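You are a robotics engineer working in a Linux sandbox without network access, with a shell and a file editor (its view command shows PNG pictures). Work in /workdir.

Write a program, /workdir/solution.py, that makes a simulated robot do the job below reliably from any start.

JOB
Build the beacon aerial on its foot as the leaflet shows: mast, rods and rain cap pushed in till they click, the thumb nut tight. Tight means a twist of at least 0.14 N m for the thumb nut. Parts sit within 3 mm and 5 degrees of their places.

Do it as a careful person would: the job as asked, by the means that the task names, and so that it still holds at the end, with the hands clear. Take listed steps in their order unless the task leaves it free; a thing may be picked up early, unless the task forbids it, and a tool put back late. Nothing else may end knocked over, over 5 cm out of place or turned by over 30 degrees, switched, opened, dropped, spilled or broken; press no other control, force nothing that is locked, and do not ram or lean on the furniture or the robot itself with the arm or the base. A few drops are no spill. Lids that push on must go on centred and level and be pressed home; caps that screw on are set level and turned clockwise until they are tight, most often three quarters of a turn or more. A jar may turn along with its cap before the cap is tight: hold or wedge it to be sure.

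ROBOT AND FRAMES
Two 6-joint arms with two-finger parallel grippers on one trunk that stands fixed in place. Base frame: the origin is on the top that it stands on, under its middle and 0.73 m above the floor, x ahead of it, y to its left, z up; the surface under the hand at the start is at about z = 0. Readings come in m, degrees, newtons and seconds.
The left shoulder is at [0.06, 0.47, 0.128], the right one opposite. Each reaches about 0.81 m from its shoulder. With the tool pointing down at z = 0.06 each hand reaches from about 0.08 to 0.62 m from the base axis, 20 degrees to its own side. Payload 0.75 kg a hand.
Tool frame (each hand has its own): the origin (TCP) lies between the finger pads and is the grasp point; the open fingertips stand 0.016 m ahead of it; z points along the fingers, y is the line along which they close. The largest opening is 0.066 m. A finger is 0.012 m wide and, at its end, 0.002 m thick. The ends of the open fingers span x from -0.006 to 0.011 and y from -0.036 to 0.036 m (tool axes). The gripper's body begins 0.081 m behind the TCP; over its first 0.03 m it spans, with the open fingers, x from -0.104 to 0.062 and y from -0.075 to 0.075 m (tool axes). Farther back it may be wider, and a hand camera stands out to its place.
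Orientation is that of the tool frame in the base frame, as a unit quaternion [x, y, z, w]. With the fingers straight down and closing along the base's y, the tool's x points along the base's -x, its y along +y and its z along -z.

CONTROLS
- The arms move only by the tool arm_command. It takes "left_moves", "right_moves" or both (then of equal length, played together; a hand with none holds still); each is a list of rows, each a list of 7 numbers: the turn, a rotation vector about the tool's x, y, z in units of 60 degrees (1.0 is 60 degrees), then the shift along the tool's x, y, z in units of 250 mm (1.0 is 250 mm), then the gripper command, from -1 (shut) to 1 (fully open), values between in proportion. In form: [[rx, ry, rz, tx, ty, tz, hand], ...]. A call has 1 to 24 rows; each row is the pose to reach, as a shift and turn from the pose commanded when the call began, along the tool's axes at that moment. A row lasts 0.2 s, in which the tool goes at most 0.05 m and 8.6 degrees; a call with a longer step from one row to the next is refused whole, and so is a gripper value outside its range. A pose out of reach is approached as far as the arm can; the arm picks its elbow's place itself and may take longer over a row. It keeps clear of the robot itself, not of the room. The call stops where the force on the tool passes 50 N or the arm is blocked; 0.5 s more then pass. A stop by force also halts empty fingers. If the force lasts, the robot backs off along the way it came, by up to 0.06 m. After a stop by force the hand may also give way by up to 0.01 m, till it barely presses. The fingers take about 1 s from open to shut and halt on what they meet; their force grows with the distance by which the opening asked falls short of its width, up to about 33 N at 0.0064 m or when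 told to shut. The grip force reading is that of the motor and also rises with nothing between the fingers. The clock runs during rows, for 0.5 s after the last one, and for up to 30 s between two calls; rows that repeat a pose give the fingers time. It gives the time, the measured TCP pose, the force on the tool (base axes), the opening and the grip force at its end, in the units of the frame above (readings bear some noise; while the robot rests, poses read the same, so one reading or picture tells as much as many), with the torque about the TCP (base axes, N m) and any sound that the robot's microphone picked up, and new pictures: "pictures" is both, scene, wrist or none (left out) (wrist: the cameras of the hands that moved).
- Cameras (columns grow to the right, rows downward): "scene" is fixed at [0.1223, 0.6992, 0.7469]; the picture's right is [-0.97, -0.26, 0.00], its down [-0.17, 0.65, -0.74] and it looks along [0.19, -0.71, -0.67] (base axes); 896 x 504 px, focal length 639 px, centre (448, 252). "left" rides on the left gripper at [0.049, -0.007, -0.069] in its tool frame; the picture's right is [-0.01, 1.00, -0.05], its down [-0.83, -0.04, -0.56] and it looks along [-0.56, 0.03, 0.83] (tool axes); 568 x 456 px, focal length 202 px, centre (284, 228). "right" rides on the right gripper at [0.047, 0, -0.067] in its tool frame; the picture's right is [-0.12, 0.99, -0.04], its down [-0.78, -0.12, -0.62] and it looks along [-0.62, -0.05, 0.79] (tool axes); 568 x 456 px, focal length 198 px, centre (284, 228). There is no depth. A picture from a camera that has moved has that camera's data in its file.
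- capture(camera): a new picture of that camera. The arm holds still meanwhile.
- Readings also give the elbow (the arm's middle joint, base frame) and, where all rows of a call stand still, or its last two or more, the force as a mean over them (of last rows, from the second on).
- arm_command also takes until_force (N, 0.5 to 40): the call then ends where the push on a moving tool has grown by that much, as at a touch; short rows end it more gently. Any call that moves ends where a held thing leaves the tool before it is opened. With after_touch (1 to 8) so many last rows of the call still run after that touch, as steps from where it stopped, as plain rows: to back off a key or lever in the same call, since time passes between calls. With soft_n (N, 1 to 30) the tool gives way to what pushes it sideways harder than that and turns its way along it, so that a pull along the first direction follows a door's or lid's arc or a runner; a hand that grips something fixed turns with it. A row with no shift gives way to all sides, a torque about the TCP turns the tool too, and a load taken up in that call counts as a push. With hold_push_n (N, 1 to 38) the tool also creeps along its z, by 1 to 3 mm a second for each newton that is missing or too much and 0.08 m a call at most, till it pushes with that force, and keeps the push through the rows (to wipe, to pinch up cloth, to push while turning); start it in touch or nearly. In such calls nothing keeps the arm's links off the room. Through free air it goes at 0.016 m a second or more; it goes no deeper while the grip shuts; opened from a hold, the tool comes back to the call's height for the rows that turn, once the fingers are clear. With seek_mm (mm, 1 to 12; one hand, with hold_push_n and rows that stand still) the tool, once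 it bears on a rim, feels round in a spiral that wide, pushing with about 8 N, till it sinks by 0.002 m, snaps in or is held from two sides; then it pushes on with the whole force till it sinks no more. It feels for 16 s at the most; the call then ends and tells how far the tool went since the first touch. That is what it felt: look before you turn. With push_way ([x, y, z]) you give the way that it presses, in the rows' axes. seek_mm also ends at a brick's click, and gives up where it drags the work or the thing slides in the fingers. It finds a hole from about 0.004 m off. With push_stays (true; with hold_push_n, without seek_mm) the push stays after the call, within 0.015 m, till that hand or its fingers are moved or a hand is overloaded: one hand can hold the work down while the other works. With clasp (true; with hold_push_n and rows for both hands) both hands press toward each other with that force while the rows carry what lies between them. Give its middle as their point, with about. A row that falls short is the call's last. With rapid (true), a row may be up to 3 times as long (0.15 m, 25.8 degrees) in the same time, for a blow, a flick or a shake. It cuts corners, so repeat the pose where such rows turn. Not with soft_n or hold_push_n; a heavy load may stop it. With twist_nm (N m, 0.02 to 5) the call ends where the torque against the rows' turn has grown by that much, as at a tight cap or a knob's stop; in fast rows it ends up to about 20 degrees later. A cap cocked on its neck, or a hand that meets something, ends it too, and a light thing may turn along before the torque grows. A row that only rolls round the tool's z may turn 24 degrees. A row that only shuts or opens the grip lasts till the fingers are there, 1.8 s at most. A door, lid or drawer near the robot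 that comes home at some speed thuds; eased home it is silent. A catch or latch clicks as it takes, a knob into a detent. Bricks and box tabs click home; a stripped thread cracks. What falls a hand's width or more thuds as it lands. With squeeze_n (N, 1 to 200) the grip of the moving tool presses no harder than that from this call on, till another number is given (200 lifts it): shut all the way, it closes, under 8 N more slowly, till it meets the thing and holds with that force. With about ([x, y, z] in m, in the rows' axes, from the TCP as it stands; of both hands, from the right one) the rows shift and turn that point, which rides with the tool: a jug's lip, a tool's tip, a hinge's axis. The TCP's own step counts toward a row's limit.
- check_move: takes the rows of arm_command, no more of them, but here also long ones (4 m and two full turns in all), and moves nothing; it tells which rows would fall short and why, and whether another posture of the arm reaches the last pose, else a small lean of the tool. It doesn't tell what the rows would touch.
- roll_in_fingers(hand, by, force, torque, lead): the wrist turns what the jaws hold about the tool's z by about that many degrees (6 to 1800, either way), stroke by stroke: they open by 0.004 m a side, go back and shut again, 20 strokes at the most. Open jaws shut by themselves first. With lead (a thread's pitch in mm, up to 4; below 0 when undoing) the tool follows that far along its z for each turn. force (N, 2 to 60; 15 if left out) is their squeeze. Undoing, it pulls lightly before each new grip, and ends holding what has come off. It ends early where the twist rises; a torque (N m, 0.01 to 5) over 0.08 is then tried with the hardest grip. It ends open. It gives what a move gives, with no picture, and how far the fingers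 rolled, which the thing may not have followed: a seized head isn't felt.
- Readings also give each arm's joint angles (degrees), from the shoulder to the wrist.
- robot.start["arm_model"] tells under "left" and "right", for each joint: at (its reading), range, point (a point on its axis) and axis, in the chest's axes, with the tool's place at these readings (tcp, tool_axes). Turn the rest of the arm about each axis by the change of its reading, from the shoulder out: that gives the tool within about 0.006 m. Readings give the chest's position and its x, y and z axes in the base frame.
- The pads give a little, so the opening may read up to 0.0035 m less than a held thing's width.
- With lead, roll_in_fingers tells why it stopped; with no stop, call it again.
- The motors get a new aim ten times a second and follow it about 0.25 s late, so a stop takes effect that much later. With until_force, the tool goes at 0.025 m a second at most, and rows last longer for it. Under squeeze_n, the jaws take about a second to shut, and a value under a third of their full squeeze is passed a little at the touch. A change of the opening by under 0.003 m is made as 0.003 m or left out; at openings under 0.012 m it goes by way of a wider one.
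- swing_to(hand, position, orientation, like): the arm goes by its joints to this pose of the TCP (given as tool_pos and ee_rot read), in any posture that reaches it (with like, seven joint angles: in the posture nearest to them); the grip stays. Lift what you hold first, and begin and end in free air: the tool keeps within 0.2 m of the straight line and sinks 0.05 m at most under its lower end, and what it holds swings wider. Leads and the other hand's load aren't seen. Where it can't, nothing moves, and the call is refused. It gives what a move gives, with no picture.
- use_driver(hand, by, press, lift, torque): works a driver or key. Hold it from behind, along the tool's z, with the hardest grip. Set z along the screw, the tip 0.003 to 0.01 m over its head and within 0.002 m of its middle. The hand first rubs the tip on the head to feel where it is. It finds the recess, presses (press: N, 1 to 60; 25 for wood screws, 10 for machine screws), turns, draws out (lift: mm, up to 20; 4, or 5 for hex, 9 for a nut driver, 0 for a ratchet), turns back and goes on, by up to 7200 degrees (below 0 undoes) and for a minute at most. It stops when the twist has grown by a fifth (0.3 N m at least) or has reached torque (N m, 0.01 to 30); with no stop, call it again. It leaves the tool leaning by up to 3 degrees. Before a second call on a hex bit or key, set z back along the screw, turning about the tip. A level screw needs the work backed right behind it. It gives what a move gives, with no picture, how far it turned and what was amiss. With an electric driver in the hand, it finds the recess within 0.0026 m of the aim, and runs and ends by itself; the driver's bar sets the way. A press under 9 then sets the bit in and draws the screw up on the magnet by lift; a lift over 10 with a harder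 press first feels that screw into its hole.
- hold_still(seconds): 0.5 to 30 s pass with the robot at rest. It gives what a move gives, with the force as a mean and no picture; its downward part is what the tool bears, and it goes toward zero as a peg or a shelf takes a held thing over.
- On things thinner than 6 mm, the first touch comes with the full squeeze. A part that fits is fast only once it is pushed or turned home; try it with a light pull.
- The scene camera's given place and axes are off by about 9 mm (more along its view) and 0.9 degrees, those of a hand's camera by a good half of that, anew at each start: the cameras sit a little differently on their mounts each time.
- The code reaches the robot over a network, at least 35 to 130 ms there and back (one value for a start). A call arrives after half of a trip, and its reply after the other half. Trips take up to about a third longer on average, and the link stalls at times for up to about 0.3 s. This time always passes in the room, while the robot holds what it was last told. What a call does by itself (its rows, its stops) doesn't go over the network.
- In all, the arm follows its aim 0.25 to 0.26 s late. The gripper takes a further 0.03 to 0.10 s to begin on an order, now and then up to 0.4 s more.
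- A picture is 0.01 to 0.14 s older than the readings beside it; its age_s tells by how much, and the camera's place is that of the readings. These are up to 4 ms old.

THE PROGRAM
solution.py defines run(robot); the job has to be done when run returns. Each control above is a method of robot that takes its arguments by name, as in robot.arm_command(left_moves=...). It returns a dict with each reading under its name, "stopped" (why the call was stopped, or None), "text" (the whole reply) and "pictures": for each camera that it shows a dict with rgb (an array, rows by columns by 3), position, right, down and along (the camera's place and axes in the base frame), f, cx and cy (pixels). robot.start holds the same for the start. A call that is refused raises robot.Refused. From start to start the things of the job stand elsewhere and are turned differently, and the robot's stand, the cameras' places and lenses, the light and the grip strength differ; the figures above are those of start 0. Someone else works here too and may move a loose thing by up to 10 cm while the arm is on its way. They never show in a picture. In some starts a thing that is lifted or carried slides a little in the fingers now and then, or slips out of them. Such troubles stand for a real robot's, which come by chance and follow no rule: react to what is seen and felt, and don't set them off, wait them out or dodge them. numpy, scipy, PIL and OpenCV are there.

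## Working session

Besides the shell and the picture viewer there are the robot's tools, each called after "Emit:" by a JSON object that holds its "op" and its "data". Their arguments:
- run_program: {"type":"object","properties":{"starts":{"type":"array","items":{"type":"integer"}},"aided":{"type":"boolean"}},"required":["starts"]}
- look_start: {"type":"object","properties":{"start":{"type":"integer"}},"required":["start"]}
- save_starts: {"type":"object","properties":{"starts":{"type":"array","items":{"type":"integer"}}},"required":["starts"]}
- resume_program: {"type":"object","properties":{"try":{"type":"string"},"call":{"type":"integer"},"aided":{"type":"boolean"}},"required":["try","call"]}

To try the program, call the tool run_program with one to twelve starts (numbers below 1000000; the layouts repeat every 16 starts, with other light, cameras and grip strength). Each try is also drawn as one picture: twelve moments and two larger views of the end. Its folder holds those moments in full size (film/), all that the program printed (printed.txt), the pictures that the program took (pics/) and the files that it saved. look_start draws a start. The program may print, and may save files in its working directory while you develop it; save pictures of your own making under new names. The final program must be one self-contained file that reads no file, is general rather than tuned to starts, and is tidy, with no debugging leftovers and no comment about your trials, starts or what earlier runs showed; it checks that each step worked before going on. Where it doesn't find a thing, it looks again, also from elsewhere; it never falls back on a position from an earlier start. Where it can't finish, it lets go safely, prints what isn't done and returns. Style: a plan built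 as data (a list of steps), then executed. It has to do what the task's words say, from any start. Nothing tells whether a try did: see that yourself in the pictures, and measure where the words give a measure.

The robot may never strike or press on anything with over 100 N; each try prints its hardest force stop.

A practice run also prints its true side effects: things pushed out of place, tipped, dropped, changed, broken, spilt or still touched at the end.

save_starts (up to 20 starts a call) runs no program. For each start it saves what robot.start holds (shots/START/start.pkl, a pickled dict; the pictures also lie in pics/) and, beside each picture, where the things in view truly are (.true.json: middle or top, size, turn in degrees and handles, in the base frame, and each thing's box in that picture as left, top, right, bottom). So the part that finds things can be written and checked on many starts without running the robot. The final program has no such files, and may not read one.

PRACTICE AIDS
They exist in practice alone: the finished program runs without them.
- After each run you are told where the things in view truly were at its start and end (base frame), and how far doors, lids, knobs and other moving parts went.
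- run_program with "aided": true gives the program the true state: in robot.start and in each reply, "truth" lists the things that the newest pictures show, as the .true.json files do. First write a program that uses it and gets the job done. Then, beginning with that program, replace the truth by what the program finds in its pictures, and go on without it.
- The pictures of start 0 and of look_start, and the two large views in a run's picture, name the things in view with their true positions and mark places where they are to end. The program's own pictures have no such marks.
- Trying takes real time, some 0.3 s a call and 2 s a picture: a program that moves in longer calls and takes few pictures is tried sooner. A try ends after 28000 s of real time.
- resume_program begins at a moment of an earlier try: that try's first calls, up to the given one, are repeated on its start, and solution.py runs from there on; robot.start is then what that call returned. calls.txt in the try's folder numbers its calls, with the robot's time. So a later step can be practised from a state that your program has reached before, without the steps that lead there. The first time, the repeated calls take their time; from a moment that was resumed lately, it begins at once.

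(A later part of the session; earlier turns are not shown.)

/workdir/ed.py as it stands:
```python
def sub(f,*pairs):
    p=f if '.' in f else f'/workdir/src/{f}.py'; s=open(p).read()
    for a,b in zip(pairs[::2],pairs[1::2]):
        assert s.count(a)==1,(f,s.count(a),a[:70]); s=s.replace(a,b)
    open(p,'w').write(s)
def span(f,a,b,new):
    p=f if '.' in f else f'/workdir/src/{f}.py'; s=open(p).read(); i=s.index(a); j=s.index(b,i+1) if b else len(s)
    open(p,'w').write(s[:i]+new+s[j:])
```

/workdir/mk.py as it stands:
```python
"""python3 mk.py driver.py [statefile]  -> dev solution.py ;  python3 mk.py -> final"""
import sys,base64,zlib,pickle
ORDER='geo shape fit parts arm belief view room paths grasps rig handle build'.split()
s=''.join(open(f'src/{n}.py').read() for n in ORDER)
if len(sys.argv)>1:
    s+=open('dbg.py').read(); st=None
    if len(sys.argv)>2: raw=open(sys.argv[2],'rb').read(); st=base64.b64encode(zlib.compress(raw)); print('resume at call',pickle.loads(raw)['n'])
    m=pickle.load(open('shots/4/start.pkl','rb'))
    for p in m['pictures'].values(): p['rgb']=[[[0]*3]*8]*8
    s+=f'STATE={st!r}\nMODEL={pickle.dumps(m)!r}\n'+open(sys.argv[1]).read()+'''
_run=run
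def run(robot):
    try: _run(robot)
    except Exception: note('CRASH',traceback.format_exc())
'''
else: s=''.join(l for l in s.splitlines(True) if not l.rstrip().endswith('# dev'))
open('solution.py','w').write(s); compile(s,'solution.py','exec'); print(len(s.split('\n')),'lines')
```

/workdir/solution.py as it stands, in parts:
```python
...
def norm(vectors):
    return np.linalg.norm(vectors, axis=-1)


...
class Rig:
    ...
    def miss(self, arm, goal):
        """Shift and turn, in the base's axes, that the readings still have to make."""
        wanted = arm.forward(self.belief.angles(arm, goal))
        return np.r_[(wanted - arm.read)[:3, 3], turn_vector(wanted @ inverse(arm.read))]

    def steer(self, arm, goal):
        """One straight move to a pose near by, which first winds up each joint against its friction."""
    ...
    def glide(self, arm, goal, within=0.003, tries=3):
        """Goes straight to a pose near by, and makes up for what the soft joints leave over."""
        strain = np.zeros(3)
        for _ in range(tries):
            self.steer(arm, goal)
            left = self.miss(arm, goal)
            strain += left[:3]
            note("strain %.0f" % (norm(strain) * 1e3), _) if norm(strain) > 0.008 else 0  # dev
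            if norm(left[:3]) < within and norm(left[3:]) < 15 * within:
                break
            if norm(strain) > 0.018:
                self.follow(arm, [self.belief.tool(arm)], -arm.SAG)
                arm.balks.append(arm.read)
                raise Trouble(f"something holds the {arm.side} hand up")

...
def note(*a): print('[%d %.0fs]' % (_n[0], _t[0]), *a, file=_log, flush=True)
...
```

```bash
cd /workdir && python3 - <<'E'
from ed import *
sub('rig','''        for _ in range(tries):
            self.steer(arm, goal)
            left = self.miss(arm, goal)
            strain += left[:3]
            note("strain %.0f" % (norm(strain) * 1e3), _) if norm(strain) > 0.008 else 0  # dev
''','''        for again in range(tries):
            self.steer(arm, goal)
            left = self.miss(arm, goal)
            strain += left[:3]
            note("strain %.0f" % (norm(strain) * 1e3), again) if norm(strain) > 0.008 else 0  # dev
''','''            if norm(strain) > 0.018:
''','''            if again and norm(strain) > 0.018 and norm(left[:3]) > 0.004:
''')
E
python3 mk.py && sed -n 1,620p solution.py
```

```text
1860 lines
import re
from copy import copy, deepcopy
from dataclasses import dataclass
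from functools import cached_property, partial
from itertools import combinations, groupby, islice, product

import cv2
import numpy as np
from scipy.spatial.transform import Rotation

rad = np.radians
X, Y, Z = np.eye(3)
DOWN = np.diag([-1.0, 1.0, -1.0])
EDGE_NOISE = 0.7
SLANTS = 8


class Trouble(Exception):
    """A step cannot go on as planned."""


def turn(vector):
    return cv2.Rodrigues(np.asarray(vector, float))[0]


def turn_vector(matrix):
    return Rotation.from_matrix(matrix[:3, :3]).as_rotvec()


def pose(place=(0, 0, 0), axes=np.eye(3)):
    result = np.eye(4)
    result[:3, :3], result[:3, 3] = axes, place
    return result


def inverse(frame):
    return pose(-frame[:3, :3].T @ frame[:3, 3], frame[:3, :3].T)


def apply(frame, points):
    return np.asarray(points) @ frame[:3, :3].T + frame[:3, 3]


def norm(vectors):
    return np.linalg.norm(vectors, axis=-1)


def unit(vectors):
    return vectors / np.maximum(norm(vectors), 1e-12)[..., None]


def wrap(angle):
    return (angle + np.pi) % (2 * np.pi) - np.pi


class Shape:
    """Square, round and domed solids stacked along z, with flat marks on them, given in mm."""

    def __init__(self, solids, marks=(), scale=1.0):
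        self.scale, k = scale, scale / 1000
        self.solids = [(kind, half * k, low * k, high * k) for kind, half, low, high in solids]
        self.marks = [(kind, half * k, np.multiply(place, k), np.array(normal, float))
                      for kind, half, place, normal in marks]

    def edges(self, eye, step):
        """Points on the outlines as seen from eye, with their directions. Loops too small for the step are left out."""
        smooth = [z for kind, _, *ends in self.solids for z in ends if kind == "dome"]
        rims = [(kind, half, Z * z, Z) for kind, half, *ends in self.solids for z in ends if z not in smooth]
        pieces = [loop(*each, step) for each in self.marks + rims if each[1] > 0.75 * step]
        for kind, half, low, high in self.solids:
            if kind == "dome":
                pieces.append(skyline(half, low, high, eye, step))
                continue
            if kind == "square":
                angles, radius = rad([45, 135, 225, 315]), half * np.sqrt(2)
            else:
                aside = np.arccos(half / max(norm(eye[:2]), half))
                angles, radius = np.arctan2(eye[1], eye[0]) + np.array([-aside, aside]), half
            for angle in angles:
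                corner = radius * np.array([np.cos(angle), np.sin(angle), 0])
                pieces.append(line(corner + Z * low, corner + Z * high, step * max(1, (high - low) / (10 * half))))
        return [np.vstack(column) for column in zip(*pieces)]

    def hides(self, eye, points):
        """Which points lie behind or inside the solids."""
        rays = points - eye
        rays = np.where(np.abs(rays) < 1e-9, 1e-9, rays)
        hidden = np.zeros(len(points), bool)
        for kind, half, low, high in self.solids:
            half, low, high = half - 1e-4, low + 1e-4, high - 1e-4
            a, b = ([-half, -half, low] - eye) / rays, ([half, half, high] - eye) / rays
            enter, leave = np.minimum(a, b).max(1), np.maximum(a, b).min(1)
            if kind != "square":
                stretch = np.array([1, 1, half / (high - low) * (kind == "dome")])
                start, square = (eye - low * Z) * stretch, rays ** 2 @ stretch ** 2
                middle = -(rays @ (start * stretch)) / square
                within = np.sqrt(np.maximum(middle ** 2 - (start @ start - half ** 2) / square, 0))
                enter, leave = np.maximum(enter, middle - within), np.minimum(leave, middle + within)
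            hidden |= (enter < leave) & (enter < 1) & (leave > 0)
        return hidden

    def distance(self, points):
        """How far the points lie outside the solids."""
        square, radial = np.abs(points[:, :2]).max(1), norm(points[:, :2])
        return np.min([np.maximum((square if kind == "square" else radial) - half,
                                  np.maximum(low - points[:, 2], points[:, 2] - high))
                       for kind, half, low, high in self.solids], 0)


def line(start, end, step):
    count = max(2, int(norm(end - start) / step))
    return start + np.outer((np.arange(count) + 0.5) / count, end - start), np.tile(unit(end - start), (count, 1))


def loop(kind, half, place, normal, step):
    v = unit(np.cross(normal, X if abs(normal[0]) < 0.5 else Y))
    u = np.cross(v, normal)
    if kind == "square":
        corners = [place + half * (a * u + b * v) for a, b in ((1, 1), (-1, 1), (-1, -1), (1, -1))]
        sides = [line(corners[i - 1], corners[i], step) for i in range(4)]
        return [np.vstack(column) for column in zip(*sides)]
    angles = np.linspace(0, 2 * np.pi, int(2 * np.pi * half / step), endpoint=False)
    cos, sin = np.cos(angles)[:, None], np.sin(angles)[:, None]
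    return place + half * (cos * u + sin * v), cos * v - sin * u


def skyline(half, low, high, eye, step):
    """The outline of a dome: that of a ball, squashed."""
    stretch = np.array([1, 1, half / (high - low)])
    eye = (eye - low * Z) * stretch
    near = half ** 2 / (eye @ eye)
    points, directions = loop("round", half * np.sqrt(abs(1 - near)), near * eye, unit(eye), step)
    above = points[:, 2] > 0
    return points[above] / stretch + low * Z, unit(directions[above] / stretch)


def slant_of(normals):
    return np.rint(np.arctan2(normals[..., 1], normals[..., 0]) * SLANTS / np.pi).astype(int) % SLANTS


def edge_gaps(rgb, shown):
    """For each slant, how far each pixel is from an edge of about that slant, in quarters of a pixel."""
    slopes = [cv2.Sobel(24 * np.sqrt(rgb + 40), -1, *order, scale=1 / 8) for order in ((1, 0), (0, 1))]
    xx, xy, yy = (np.einsum("ijk,ijk->ij", slopes[i], slopes[j]) / 3 for i, j in ((0, 0), (0, 1), (1, 1)))
    strength, angle = np.sqrt(xx + yy), np.arctan2(2 * xy, xx - yy) / 2
    edges = cv2.Canny(*(np.int16(100 * strength * part(angle)) for part in (np.cos, np.sin)), 250, 400, L2gradient=True)
    edges = (edges > 0) & shown & (strength > 0.35 * cv2.dilate(strength, np.ones((5, 5))))
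    others = (~edges | (np.abs(np.sin(angle - slant)) > 0.36) for slant in np.float32(np.arange(SLANTS) * np.pi / SLANTS))
    return np.array([cv2.convertScaleAbs(cv2.distanceTransform(np.uint8(each), cv2.DIST_L2, 3), alpha=4) for each in others])


def nearness(gaps, width):
    """1 on an edge, a half at width pixels from it."""
    return 1 / (1 + (gaps / np.float32(4 * width)) ** 2)


class Picture:
    """One picture with its lens. Points are given in the camera's frame."""

    def __init__(self, data):
        self.rgb = cv2.GaussianBlur(np.asarray(data["rgb"], np.float32), (0, 0), 0.6)
        self.focal, self.centre = data["f"], np.array([data["cx"], data["cy"]]) - 0.5
        self.size = np.array(self.rgb.shape[1::-1])
        axes = Rotation.from_matrix(np.column_stack([data["right"], data["down"], data["along"]]))
        self.stated = pose(data["position"], axes.as_matrix())
        self.free = np.ones(self.rgb.shape[:2], np.uint8)

    def pixels(self, points):
        return self.centre + self.focal * points[..., :2] / np.maximum(points[..., 2:], 1e-3)

    def normals(self, points, directions):
        along = unit(self.pixels(points + 1e-4 * directions) - self.pixels(points))
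        return along[:, ::-1] * [1, -1]

    def shows(self, pixels):
        inside = ((pixels > 3) & (pixels < self.size - 4)).all(-1)
        spot = np.clip(np.rint(pixels), 0, self.size - 1).astype(int)
        return inside & (self.free[spot[..., 1], spot[..., 0]] > 0)

    def colours(self, pixels):
        grid = np.asarray(pixels, np.float32)
        found = cv2.remap(self.rgb, grid.reshape(len(grid), -1, 2), None, cv2.INTER_LINEAR,
                          borderMode=cv2.BORDER_REPLICATE)
        return found.reshape(grid.shape[:-1] + (3,))

    @cached_property
    def edge_gaps(self):
        return edge_gaps(self.rgb, self.free > 0)

    def nearness(self, pixels, slants, width):
        """How well each pixel lies on an edge of its slant."""
        spot = np.clip(pixels + 0.5, 0, self.size - 1).astype(int)
        return nearness(self.edge_gaps[slants, spot[..., 1], spot[..., 0]], width)

    def crossings(self, pixels, normals, reach):
        """Offsets and strengths of the colour steps along each normal."""
        offsets = np.arange(-reach - 1, reach + 1.25, 0.5)
        grid = pixels[:, None] + offsets[:, None] * normals[:, None]
        aside = (normals[:, ::-1] * [1, -1])[:, None]
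        profile = sum(self.colours(grid + k * aside) for k in (-1.2, -0.4, 0.4, 1.2)) / 4
        slope = norm(profile[:, 2:] - profile[:, :-2]) / np.sqrt(3)
        before, here, after = slope[:, :-2], slope[:, 1:-1], slope[:, 2:]
        strength = here * np.sqrt(140 / (40 + profile[:, 2:-2].mean(2)))
        peak = (here >= before) & (here > after) & (strength > 0.35 * cv2.dilate(strength, np.ones((1, 11), np.uint8)))
        shift = 0.25 * (after - before) / np.maximum(2 * here - before - after, 1e-6)
        return offsets[2:-2] + np.where(peak, shift, 0), np.where(peak, strength, 0)


class Fingers:
    """Both fingers at one opening, in the tool frame. Corners are (x, outward, z) in mm."""

    OUTLINES = (((8.2, 0.05, 16), (0.4, 0.05, 16)), ((-1.3, 0.3, 14), (-22.7, 6.16, -44.5)),
                ((9.4, 2.0, 15), (15.3, 15.05, -14.5)))
    HULL = ((9.2, 0, 16), (-0.6, 0, 16), (9.2, 1.6, 16), (23.4, 33, -55), (-30, 8.2, -65), (15, 8.2, -65), (15, 40, -65))

    def __init__(self, width):
        self.width, self.scale = width, 1.0

    def corners(self, corners, side):
        return (np.array(corners) / 1000 + Y * self.width / 2) * [1, side, 1]

    def edges(self, eye, step):
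        pieces = [line(*self.corners(ends, side), step / 2) for side in (1, -1) for ends in self.OUTLINES]
        return [np.vstack(column) for column in zip(*pieces)]

    def hides(self, eye, points):
        return np.zeros(len(points), bool)

    def cover(self, picture, tool):
        """Marks the pixels that the fingers take up."""
        for side in (1, -1):
            outline = picture.pixels(apply(tool, self.corners(self.HULL, side)))
            cv2.fillConvexPoly(picture.free, cv2.convexHull(np.rint(outline).astype(np.int32)), 0)
        picture.free = cv2.erode(picture.free, np.ones((7, 7), np.uint8))


def nudge(step):
    return pose(step[:3], turn(step[3:]))


def twist(frame):
    return np.r_[frame[:3, 3], turn_vector(frame)]


def adjoint(frame):
    """Carries a small shift and turn from a frame to the frame it is given in."""
    axes = frame[:3, :3]
    return np.block([[axes, np.cross(frame[:3, 3], axes.T).T], [np.zeros((3, 3)), axes]])


def spread(mm, degrees):
    """Covariance of a pose from its standard deviations."""
    return np.diag(np.r_[np.ones(3) * mm / 1000, np.ones(3) * rad(degrees)] ** 2)


def carried(covariance, frame):
    return adjoint(frame) @ covariance @ adjoint(frame).T


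def visible(picture, points, bodies):
    seen = (points[:, 2] > 0.015) & picture.shows(picture.pixels(points))
    for shape, frame in bodies:
        back = inverse(frame)
        seen[seen] = ~shape.hides(back[:3, 3], apply(back, points[seen]))
    return seen


def outline(picture, shape, frame, blockers=(), spacing=4):
    """The visible edge points of a shape, with their normals in the picture. Blockers are (shape, frame) pairs."""
    points, directions = shape.edges(inverse(frame)[:3, 3], max(norm(frame[:3, 3]), 0.07) * spacing / picture.focal)
    points, directions = apply(frame, points), directions @ frame[:3, :3].T
    seen = visible(picture, points, [(shape, frame), *blockers]) & (norm(np.cross(unit(points), directions)) > 0.15)
    return points[seen], picture.normals(points[seen], directions[seen])


def pixel_rates(picture, points, frame):
    """How the points' pixels move with a small shift and turn of their frame."""
    rates = np.zeros((len(points), 2, 3))
    rates[:, 0, 0] = rates[:, 1, 1] = 1
    rates[:, :, 2] = -points[:, :2] / points[:, 2:]
    rates = rates @ frame[:3, :3] * (picture.focal / points[:, 2])[:, None, None]
    return np.concatenate([rates, np.cross(apply(inverse(frame), points)[:, None], rates)], 2)


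def coarse_step(picture, points, normals, rates, frame, prior):
    """Searches the prior's range for the step that lays most edge points on edges of their own slant."""
    root = np.linalg.cholesky(prior)
    _, gains, modes = np.linalg.svd(rates @ root / np.sqrt(len(rates)), full_matrices=False)
    steps, some = modes @ root.T, slice(None, None, len(points) // 70 + 1)
    points, slants = np.float32(points[some]), slant_of(normals[some])
    own = apply(inverse(frame), points)
    moves = np.float32([(step[:3] + np.cross(step[3:], own)) @ frame[:3, :3].T for step in steps])
    draws, width = np.random.default_rng(0), max(1.5, gains[0] / 3)
    kept = int(np.clip(6 * gains[0], 20, 80))
    tries = np.vstack([np.zeros(6), 1.1 * draws.standard_normal((40 * kept, 6))])
    while True:
        pixels = picture.pixels(points + np.tensordot(np.float32(tries), moves, 1))
        best = tries[np.argsort(0.004 * (tries ** 2).sum(1) - picture.nearness(pixels, slants, width).mean(1))[:kept]]
        if width < 1.2:
            return best[0] @ steps
        jitter = np.minimum(0.6 * width / gains, 0.5) * draws.standard_normal((12 * kept, 6))
        tries, width = np.vstack([best, np.repeat(best, 12, 0) + jitter]), 0.85 * width


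@dataclass
class Fit:
    """A pose in the camera's frame, what the picture alone knows of it, and the share of edges found."""

    frame: np.ndarray
    information: np.ndarray
    share: float
    count: int
    size: float


def fit(picture, shape, guess, prior, blockers=()):
    """Lays the edges of a shape on those in the picture."""
    frame, result = guess, Fit(guess, np.zeros((6, 6)), 0.0, 0, shape.scale)
    pull = np.linalg.inv(prior)
    for width in (None, None, 1.6, 0.9, 0.6):
        points, normals = outline(picture, shape, frame, blockers, 3 if width else 4)
        if len(points) < 10:
            return result
        rates = np.einsum("ni,nij->nj", normals, pixel_rates(picture, points, frame))
        if width is None:
            frame = frame @ nudge(coarse_step(picture, points, normals, rates, frame, prior))
            continue
        offsets, strength = picture.crossings(picture.pixels(points), normals, 4)
        trust = np.where(strength > 1.5, strength / (strength + 6), 0)
        step, rows, gone = np.zeros(6), np.arange(len(points)), twist(inverse(guess) @ frame)
        for _ in range(5):
            misses = offsets - (rates @ step)[:, None]
            weights = trust / (1 + (misses / width) ** 2) ** 2
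            pick = weights.argmax(1)
            weighted = rates.T * weights[rows, pick] / EDGE_NOISE ** 2
            step = np.linalg.solve(weighted @ rates + pull, weighted @ offsets[rows, pick] - pull @ gone)
        frame = frame @ nudge(step)
        found = (np.abs(misses[rows, pick]) < 0.8) & (strength[rows, pick] > 2.5)
        found &= picture.nearness(picture.pixels(points), slant_of(normals), 2.1) > 0.5
        result = Fit(frame, weighted @ rates, found.mean(), int(found.sum()), shape.scale)
    return result


def true_mount(picture, fingers, stated):
    """Where a camera sits on its hand: there the outline of the fingers lies on the starkest edges."""
    def contrast(found):
        points, normals = outline(picture, fingers, found.frame)
        return picture.crossings(picture.pixels(points), normals, 1)[1].max(1).mean()

    guesses = [inverse(stated) @ pose(0.007 * way) for way in (0 * X, X, Y, Z, -X, -Y, -Z)]
    return inverse(max((fit(picture, fingers, guess, carried(spread(4, 0.33), stated)) for guess in guesses), key=contrast).frame)


SOCKETS = [("round", 3, 25 * side + 12.5 * Z, side) for side in (X, Y, -X, -Y)]
BORE = [("square", 8.8, 0 * Z, Z), ("square", 7.3, 26 * Z, Z)]
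ROD = [("round", 2.4, 0.8, 12.1), ("round", 6.4, 12.1, 39.9)]
SOLIDS = {
    "foot": [("square", 55, 0, 6), ("round", 19.8, 6, 38), ("square", 7, 38, 86)],
    "reflector hub": [("square", 25, 0, 26)],
    "feed hub": [("square", 25, 0, 26), ("round", 17.5, 26, 32)],
    "mast": [("square", 11, 0, 100.5), ("square", 7, 100.5, 123), ("round", 2.8, 123, 145)],
    "block": [("square", 25, 0, 8), ("square", 7, 8, 22)],
    "thumb nut": [("round", 8, 0, 7.4), ("round", 13, 7.4, 15.9)],
    "rain cap": [("round", 21, 0, 25.2), ("dome", 19.9, 25.2, 31.7)],
    "reflector rod": ROD + [("round", 4, 39.9, 177.5)],
    "dipole rod": ROD + [("round", 4, 39.9, 157.5)],
}
MARKS = {
    "foot": [("round", 2.8, (x, y, 9), Z) for x in (43, -43) for y in (43, -43)],
    "reflector hub": BORE,
    "feed hub": [("round", 14.8, 32 * Z, Z), *BORE, *SOCKETS],
    "thumb nut": [("round", 2.8, 0 * Z, Z), ("round", 2.8, 15.9 * Z, Z)],
    "rain cap": [("round", 17.6, 0 * Z, Z), ("round", 19.1, 27.2 * Z, Z)],
    "reflector rod": [("round", 1.6, 0 * Z, Z)],
    "dipole rod": [("round", 1.6, 0 * Z, Z)],
}
# Ranges of brightness, red over blue and both over green, as logarithms against the table's colour.
TINTS = {
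    "grey": ((-0.9, -0.7, -0.2), (0.6, -0.09, 0.33)),
    "black": ((-2.8, -0.7, -0.2), (0.05, -0.08, 0.33)),
    "white": ((-0.3, -0.7, -0.2), (1.4, -0.04, 0.33)),
    "glare": ((0.1, -0.7, -0.2), (1.4, -0.03, 0.33)),
    "silver": ((-0.5, -0.7, -0.2), (1.4, -0.05, 0.33)),
    "brass": ((-1.0, 0.02, -1.4), (1.2, 1.4, 0.05)),
    "plug": ((-1.0, -0.12, -1.2), (1.2, 1.2, 0.06)),
    "orange": ((-0.9, 0.25, -2.0), (1.2, 3.0, 0.9)),
    "red": ((-1.3, 0.1, 0.25), (0.9, 3.0, 3.5)),
}
RING = np.array([turn(Z * rad(angle))[0] for angle in range(0, 360, 45)])
SLEEVE = np.array(list(product([0], (-3.5, 3.5), (18, 26, 34))))
PATCHES = {
    "foot": {"grey": 38 * RING + 6 * Z},
    "reflector hub": {"black": 18 * RING + 26 * Z},
    "feed hub": {"white": 22 * RING + 26 * Z},
    "mast": {"silver": 9 * RING[::2] + 100 * Z},
    "thumb nut": {"brass or glare": 8 * RING + 16 * Z},
    "rain cap": {"orange": 13 * RING + 24 * Z},
    "reflector rod": {"black": SLEEVE, "plug": np.outer([3, 5, 7], Z), "silver": np.outer([48, 60, 72, 84], Z)},
    "dipole rod": {"red or orange": SLEEVE, "plug or glare": np.outer([3, 5, 7], Z)},
}
# The tilts from upright, in degrees, at which a part may come to rest after a fall.
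FALLEN_TILTS = {"reflector hub": (90, 180), "feed hub": (90, 180), "mast": (90,), "thumb nut": (52, 90, 180), "rain cap": (90, 180)}
GRIP_HEIGHTS = {"foot": 0, "reflector hub": 13, "feed hub": 13, "mast": 80, "thumb nut": 10, "rain cap": 13,
                "reflector rod": 31, "dipole rod": 31}
HOLDER_HEIGHTS = {"mast": 8, "reflector rod": 13.6, "dipole rod": 13.6}


def kind_of(name):
    return name.rstrip(" 0123456789")


def is_rod(name):
    return kind_of(name).endswith("rod")


def is_round(name):
    return SOLIDS[kind_of(name)][0][0] == "round"


def tilts(name):
    """The tilts at which a thing can rest, beginning with that in which it is laid out."""
    return (90.5,) if is_rod(name) else (0, *FALLEN_TILTS.get(name, ()))


def tilt_of(name, place):
    return min(tilts(name), key=lambda tilt: abs(rad(tilt) - np.arctan2(norm(place[:2, 2]), place[2, 2])))


def headings(name, tilt, step):
    """The turns on the table, in degrees, at which a thing at that tilt looks different."""
    return range(0, 360 if tilt % 180 else 1 if is_round(name) else 90, step)


def has_fallen(name, place):
    return tilt_of(name, place) != tilts(name)[0]


def patches(kind, place):
    """For each colour of a thing, the spots on it (mm) that show that colour from above."""
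    if not has_fallen(kind, place):
        return PATCHES[kind]
    form, half, low, high = max(SOLIDS[kind], key=lambda solid: solid[1])
    flank = product([-half * (form == "square")], (-0.6 * half, 0, 0.6 * half), np.linspace(low, high, 5)[1::2])
    return dict.fromkeys(PATCHES[kind], (half - 2) * RING + low * Z if place[2, 2] < -0.7 else np.array(list(flank)))


def spun(angle):
    return pose(axes=turn(Z * angle))


def nearest_spin(name, frame, other):
    """The turn about the thing's own axis that leaves it looking the same and brings frame nearest to other."""
    between = frame[:3, :3].T @ other[:3, :3]
    angle = np.arctan2(between[1, 0] - between[0, 1], between[0, 0] + between[1, 1])
    return spun(angle if is_round(name) else np.round(angle / rad(90)) * rad(90))


def box_points(low, high, gap):
    counts = np.ceil((np.subtract(high, low)) / gap).astype(int) + 1
    grid = np.stack(np.meshgrid(*map(np.linspace, low, high, counts)), -1).reshape(-1, 3)
    return grid[((grid == low) | (grid == high)).any(1)] / 1000


HAND_BOXES = (((-46, -75, -100), (22, 75, -78)), ((-32, -38, -160), (32, 38, -100)), ((-25, -32, -225), (25, 32, -160)),
              ((-120, -28, -145), (-40, 28, -92)))
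HAND_POINTS = np.vstack([box_points(low, high, 19) for low, high in HAND_BOXES])
CAMERA_POINTS = box_points((-11, -11, -22), (11, 11, 0), 11)
FINGER_SECTIONS = ((16, -0.6, 9.2, 0, 1.6), (8, -3.5, 10.8, 0.8, 5), (0, -6.5, 12.4, 1.6, 9), (-14, -12, 15, 3, 15),
                   (-30, -18, 18, 5, 28), (-46, -24, 20, 6, 32), (-64, -30, 20, 8, 32))
FINGER_POINTS = [(x, out, z) for z, back, front, inner, outer in FINGER_SECTIONS
                 for x in (back, (back + front) / 2, front) for out in (inner, outer)]
OPEN = 0.066
STALL_LAG = 0.05


class Arm:
    """Kinematics of one arm, and what was last read from it and asked of it."""

    ELBOW_BEND = np.arctan(0.2)
    SAG = rad([0, 0.8, 0.2, 0, 0, 0])
    STIFFNESS = np.array([55, 265, 230, 70, 130, 50])
    EASY = rad([[-140, -80, 28, -100, 15, -168], [140, 66, 170, 100, 121, 168]])

    def __init__(self, side, start):
        model = start["arm_model"][side]
        chain = np.vstack([np.array(model["point"])[[1, 3, 5]], model["tcp"]])
        self.side, self.sign = side, 1 if side == "left" else -1
        self.shoulder = chain[0] + start["chest position"]
        self.lengths, self.ends = norm(np.diff(chain, axis=0)), rad(np.delete(model["range"], 2, 0) + [1, -1]).T
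        self.take(start)
        self.commanded, self.opening, self.holds, self.balks = self.read, OPEN, None, []
        self.friction, self.wound = rad([0.15, 0.55, 0.25, 0.15, 0.15, 0.15]), np.zeros(6)
        self.mount = inverse(self.read) @ Picture(start["pictures"][side]).stated

    def take(self, reply):
        side, mirror = self.side, -self.sign
        self.read = pose(reply[f"{side}_tool_pos"], Rotation.from_quat(reply[f"{side}_ee_rot"]).as_matrix())
        self.angles = rad(np.delete(reply[f"{side}_joint angles"], 2)) * [mirror, 1, 1, mirror, 1, mirror]
        self.width, self.torque = reply[f"{side}_width"], np.array(reply[f"{side}_torque"])

    def order(self, tool):
        """Notes a command, and how far it winds each joint up against its friction."""
        self.wound = np.clip(self.wound + self.solve(tool) - self.solve(self.commanded), -self.friction, self.friction)
        self.commanded = pose(tool[:3, 3], turn(turn_vector(tool)))

    @property
    def lead(self):
        """How far each joint's command is ahead of its reading."""
        return wrap(self.solve(self.commanded) - self.solve(self.read))

    def balks_near(self, tools):
        """How often the arm has been stopped near any of the poses."""
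        return sum(any(norm((tool - balk)[:3, 3]) < 0.04 and np.trace(tool[:3, :3].T @ balk[:3, :3]) > 2.7 for tool in tools)
                   for balk in self.balks)

    def chain(self, angles):
        """The tool's pose, and a point and the axis of each joint."""
        upper, fore, hand = self.lengths
        waist = turn(Z * angles[0])
        elbow = self.shoulder + waist @ turn(Y * (angles[1] + self.ELBOW_BEND))[:, 2] * upper
        forearm = waist @ turn(Y * (angles[1] + angles[2])) @ turn(Z * angles[3])
        wrist = elbow + forearm[:, 2] * fore
        tool = forearm @ turn(Y * angles[4]) @ turn(Z * angles[5])
        points = np.array([self.shoulder, self.shoulder, elbow, wrist, wrist, wrist])
        axes = np.array([Z, waist[:, 1], waist[:, 1], forearm[:, 2], forearm[:, 1], tool[:, 2]])
        return pose(wrist + tool[:, 2] * hand, tool), points, axes

    def forward(self, angles):
        return self.chain(angles)[0]

    def rates(self, angles):
        """Shift and turn of the tool, in its own axes, for each joint."""
        tool, points, axes = self.chain(angles)
        return np.hstack([np.cross(axes, tool[:3, 3] - points) @ tool[:3, :3], axes @ tool[:3, :3]]).T

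    def give(self, tool, way):
        """How far the tool gives way for each newton with which it pushes that way."""
        levers = self.rates(self.solve(tool))[:3].T @ (way @ tool[:3, :3])
        return levers ** 2 @ (1 / self.STIFFNESS)

    def solve(self, tool):
        """Joint angles for a pose; a pose out of reach gives the stretched arm."""
        upper, fore, hand = self.lengths
        wrist = tool[:3, 3] - tool[:3, 2] * hand - self.shoulder
        reach = np.clip(norm(wrist), 0.05, upper + fore - 1e-6)
        waist = np.arctan2(wrist[1], wrist[0])
        lift = np.arctan2(norm(wrist[:2]), wrist[2]) - np.arccos((upper ** 2 + reach ** 2 - fore ** 2) / (2 * upper * reach))
        bend = np.arccos((reach ** 2 - upper ** 2 - fore ** 2) / (2 * upper * fore))
        rest = (turn(Z * waist) @ turn(Y * (lift + bend))).T @ tool[:3, :3]
        return np.array([waist, lift - self.ELBOW_BEND, bend + self.ELBOW_BEND, np.arctan2(rest[1, 2], rest[0, 2]),
                         np.arccos(np.clip(rest[2, 2], -1, 1)), np.arctan2(rest[2, 1], -rest[2, 0])])

    def ease(self, angles):
        """Degrees left to the nearest joint limit, or till the hand's bracket meets the forearm."""
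        bracket = max(rad(140) - abs(angles[5]), rad(98) - angles[4])
        return np.degrees(min((angles - self.EASY[0]).min(), (self.EASY[1] - angles).min(), bracket))

    def raised(self, tool, height):
        """The pose lifted to that height, and drawn toward the shoulder if the arm would have to stretch."""
        tool = pose(Z * max(height - tool[2, 3], 0)) @ tool
        wrist = tool[:3, 3] - tool[:3, 2] * self.lengths[2] - self.shoulder
        excess = norm(wrist[:2]) - np.sqrt(max((0.99 * self.lengths[:2].sum()) ** 2 - wrist[2] ** 2, 0.01))
        return pose(-max(excess, 0) * unit(wrist * [1, 1, 0])) @ tool

    def body(self, tool, opening):
        """Points on the hand and forearm, each with the room it needs around it."""
        _, joints, _ = self.chain(self.solve(tool))
        fingers = [Fingers(opening).corners(FINGER_POINTS, side) for side in (1, -1)]
        groups = [(apply(tool, np.vstack(fingers)), 0.0), (apply(tool, HAND_POINTS), 0.009),
                  (apply(tool @ self.mount, CAMERA_POINTS), 0.005), (np.linspace(joints[2], joints[3], 12), 0.04)]
        return np.vstack([points for points, _ in groups]), np.concatenate([np.full(len(p), r) for p, r in groups])


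class Belief:
    """A Kalman filter over the arms' errors, the size of the kit and the poses of the things.

    Poses are in the base frame with z counted from the table; that of a held thing is in its tool's frame.
    """

    ARM_ERRORS = np.r_[rad([1.2, 0.8, 1.0, 2.5, 2.5, 2.5]), 0.002, 0.002, 0.006, rad([0.35] * 3)]
    DRIFT = spread(0.7, 0.2)

    def __init__(self, arms):
        self.values, self.slots, self.covariance, self.seen_from = {}, {}, np.zeros((0, 0)), {}
        self.put("size", np.array([0.97]), np.array([[0.025 ** 2]]))
        for arm in arms:
            self.put(arm.side, np.zeros(12), np.diag(self.ARM_ERRORS ** 2))
            self.put(f"{arm.side} drift", np.zeros(6), self.DRIFT)
            self.seen_from[arm.side] = arm.read

    def __getitem__(self, name):
        return self.values[name]

    @property
    def things(self):
        return [name for name, value in self.values.items() if value.ndim == 2]

    @property
    def mm(self):
        """A millimetre of the drawing, in metres."""
        return self["size"][0] / 1000

    def shape(self, name):
        kind = kind_of(name)
        return Shape(SOLIDS[kind], MARKS.get(kind, ()), self["size"][0])

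    def resting(self, name, tilt, laid_out=False):
        """The pose of a thing at that tilt on the table, or on its holder, with the point to grip over the origin."""
        kind = kind_of(name)
        tilted = pose(axes=turn(Y * rad(tilt))) @ pose(-GRIP_HEIGHTS[kind] * self.mm * Z)
        lowest = apply(tilted, self.shape(name).edges(X, 0.002)[0])[:, 2].min()
        return pose((laid_out * HOLDER_HEIGHTS.get(kind, 0) * self.mm - lowest) * Z) @ tilted

    def from_foot(self, name):
        return norm((self[name] - self["foot"])[:3, 3])

    def swap(self, name, other):
        for table in (self.values, self.slots):
            table[name], table[other] = table[other], table[name]
```

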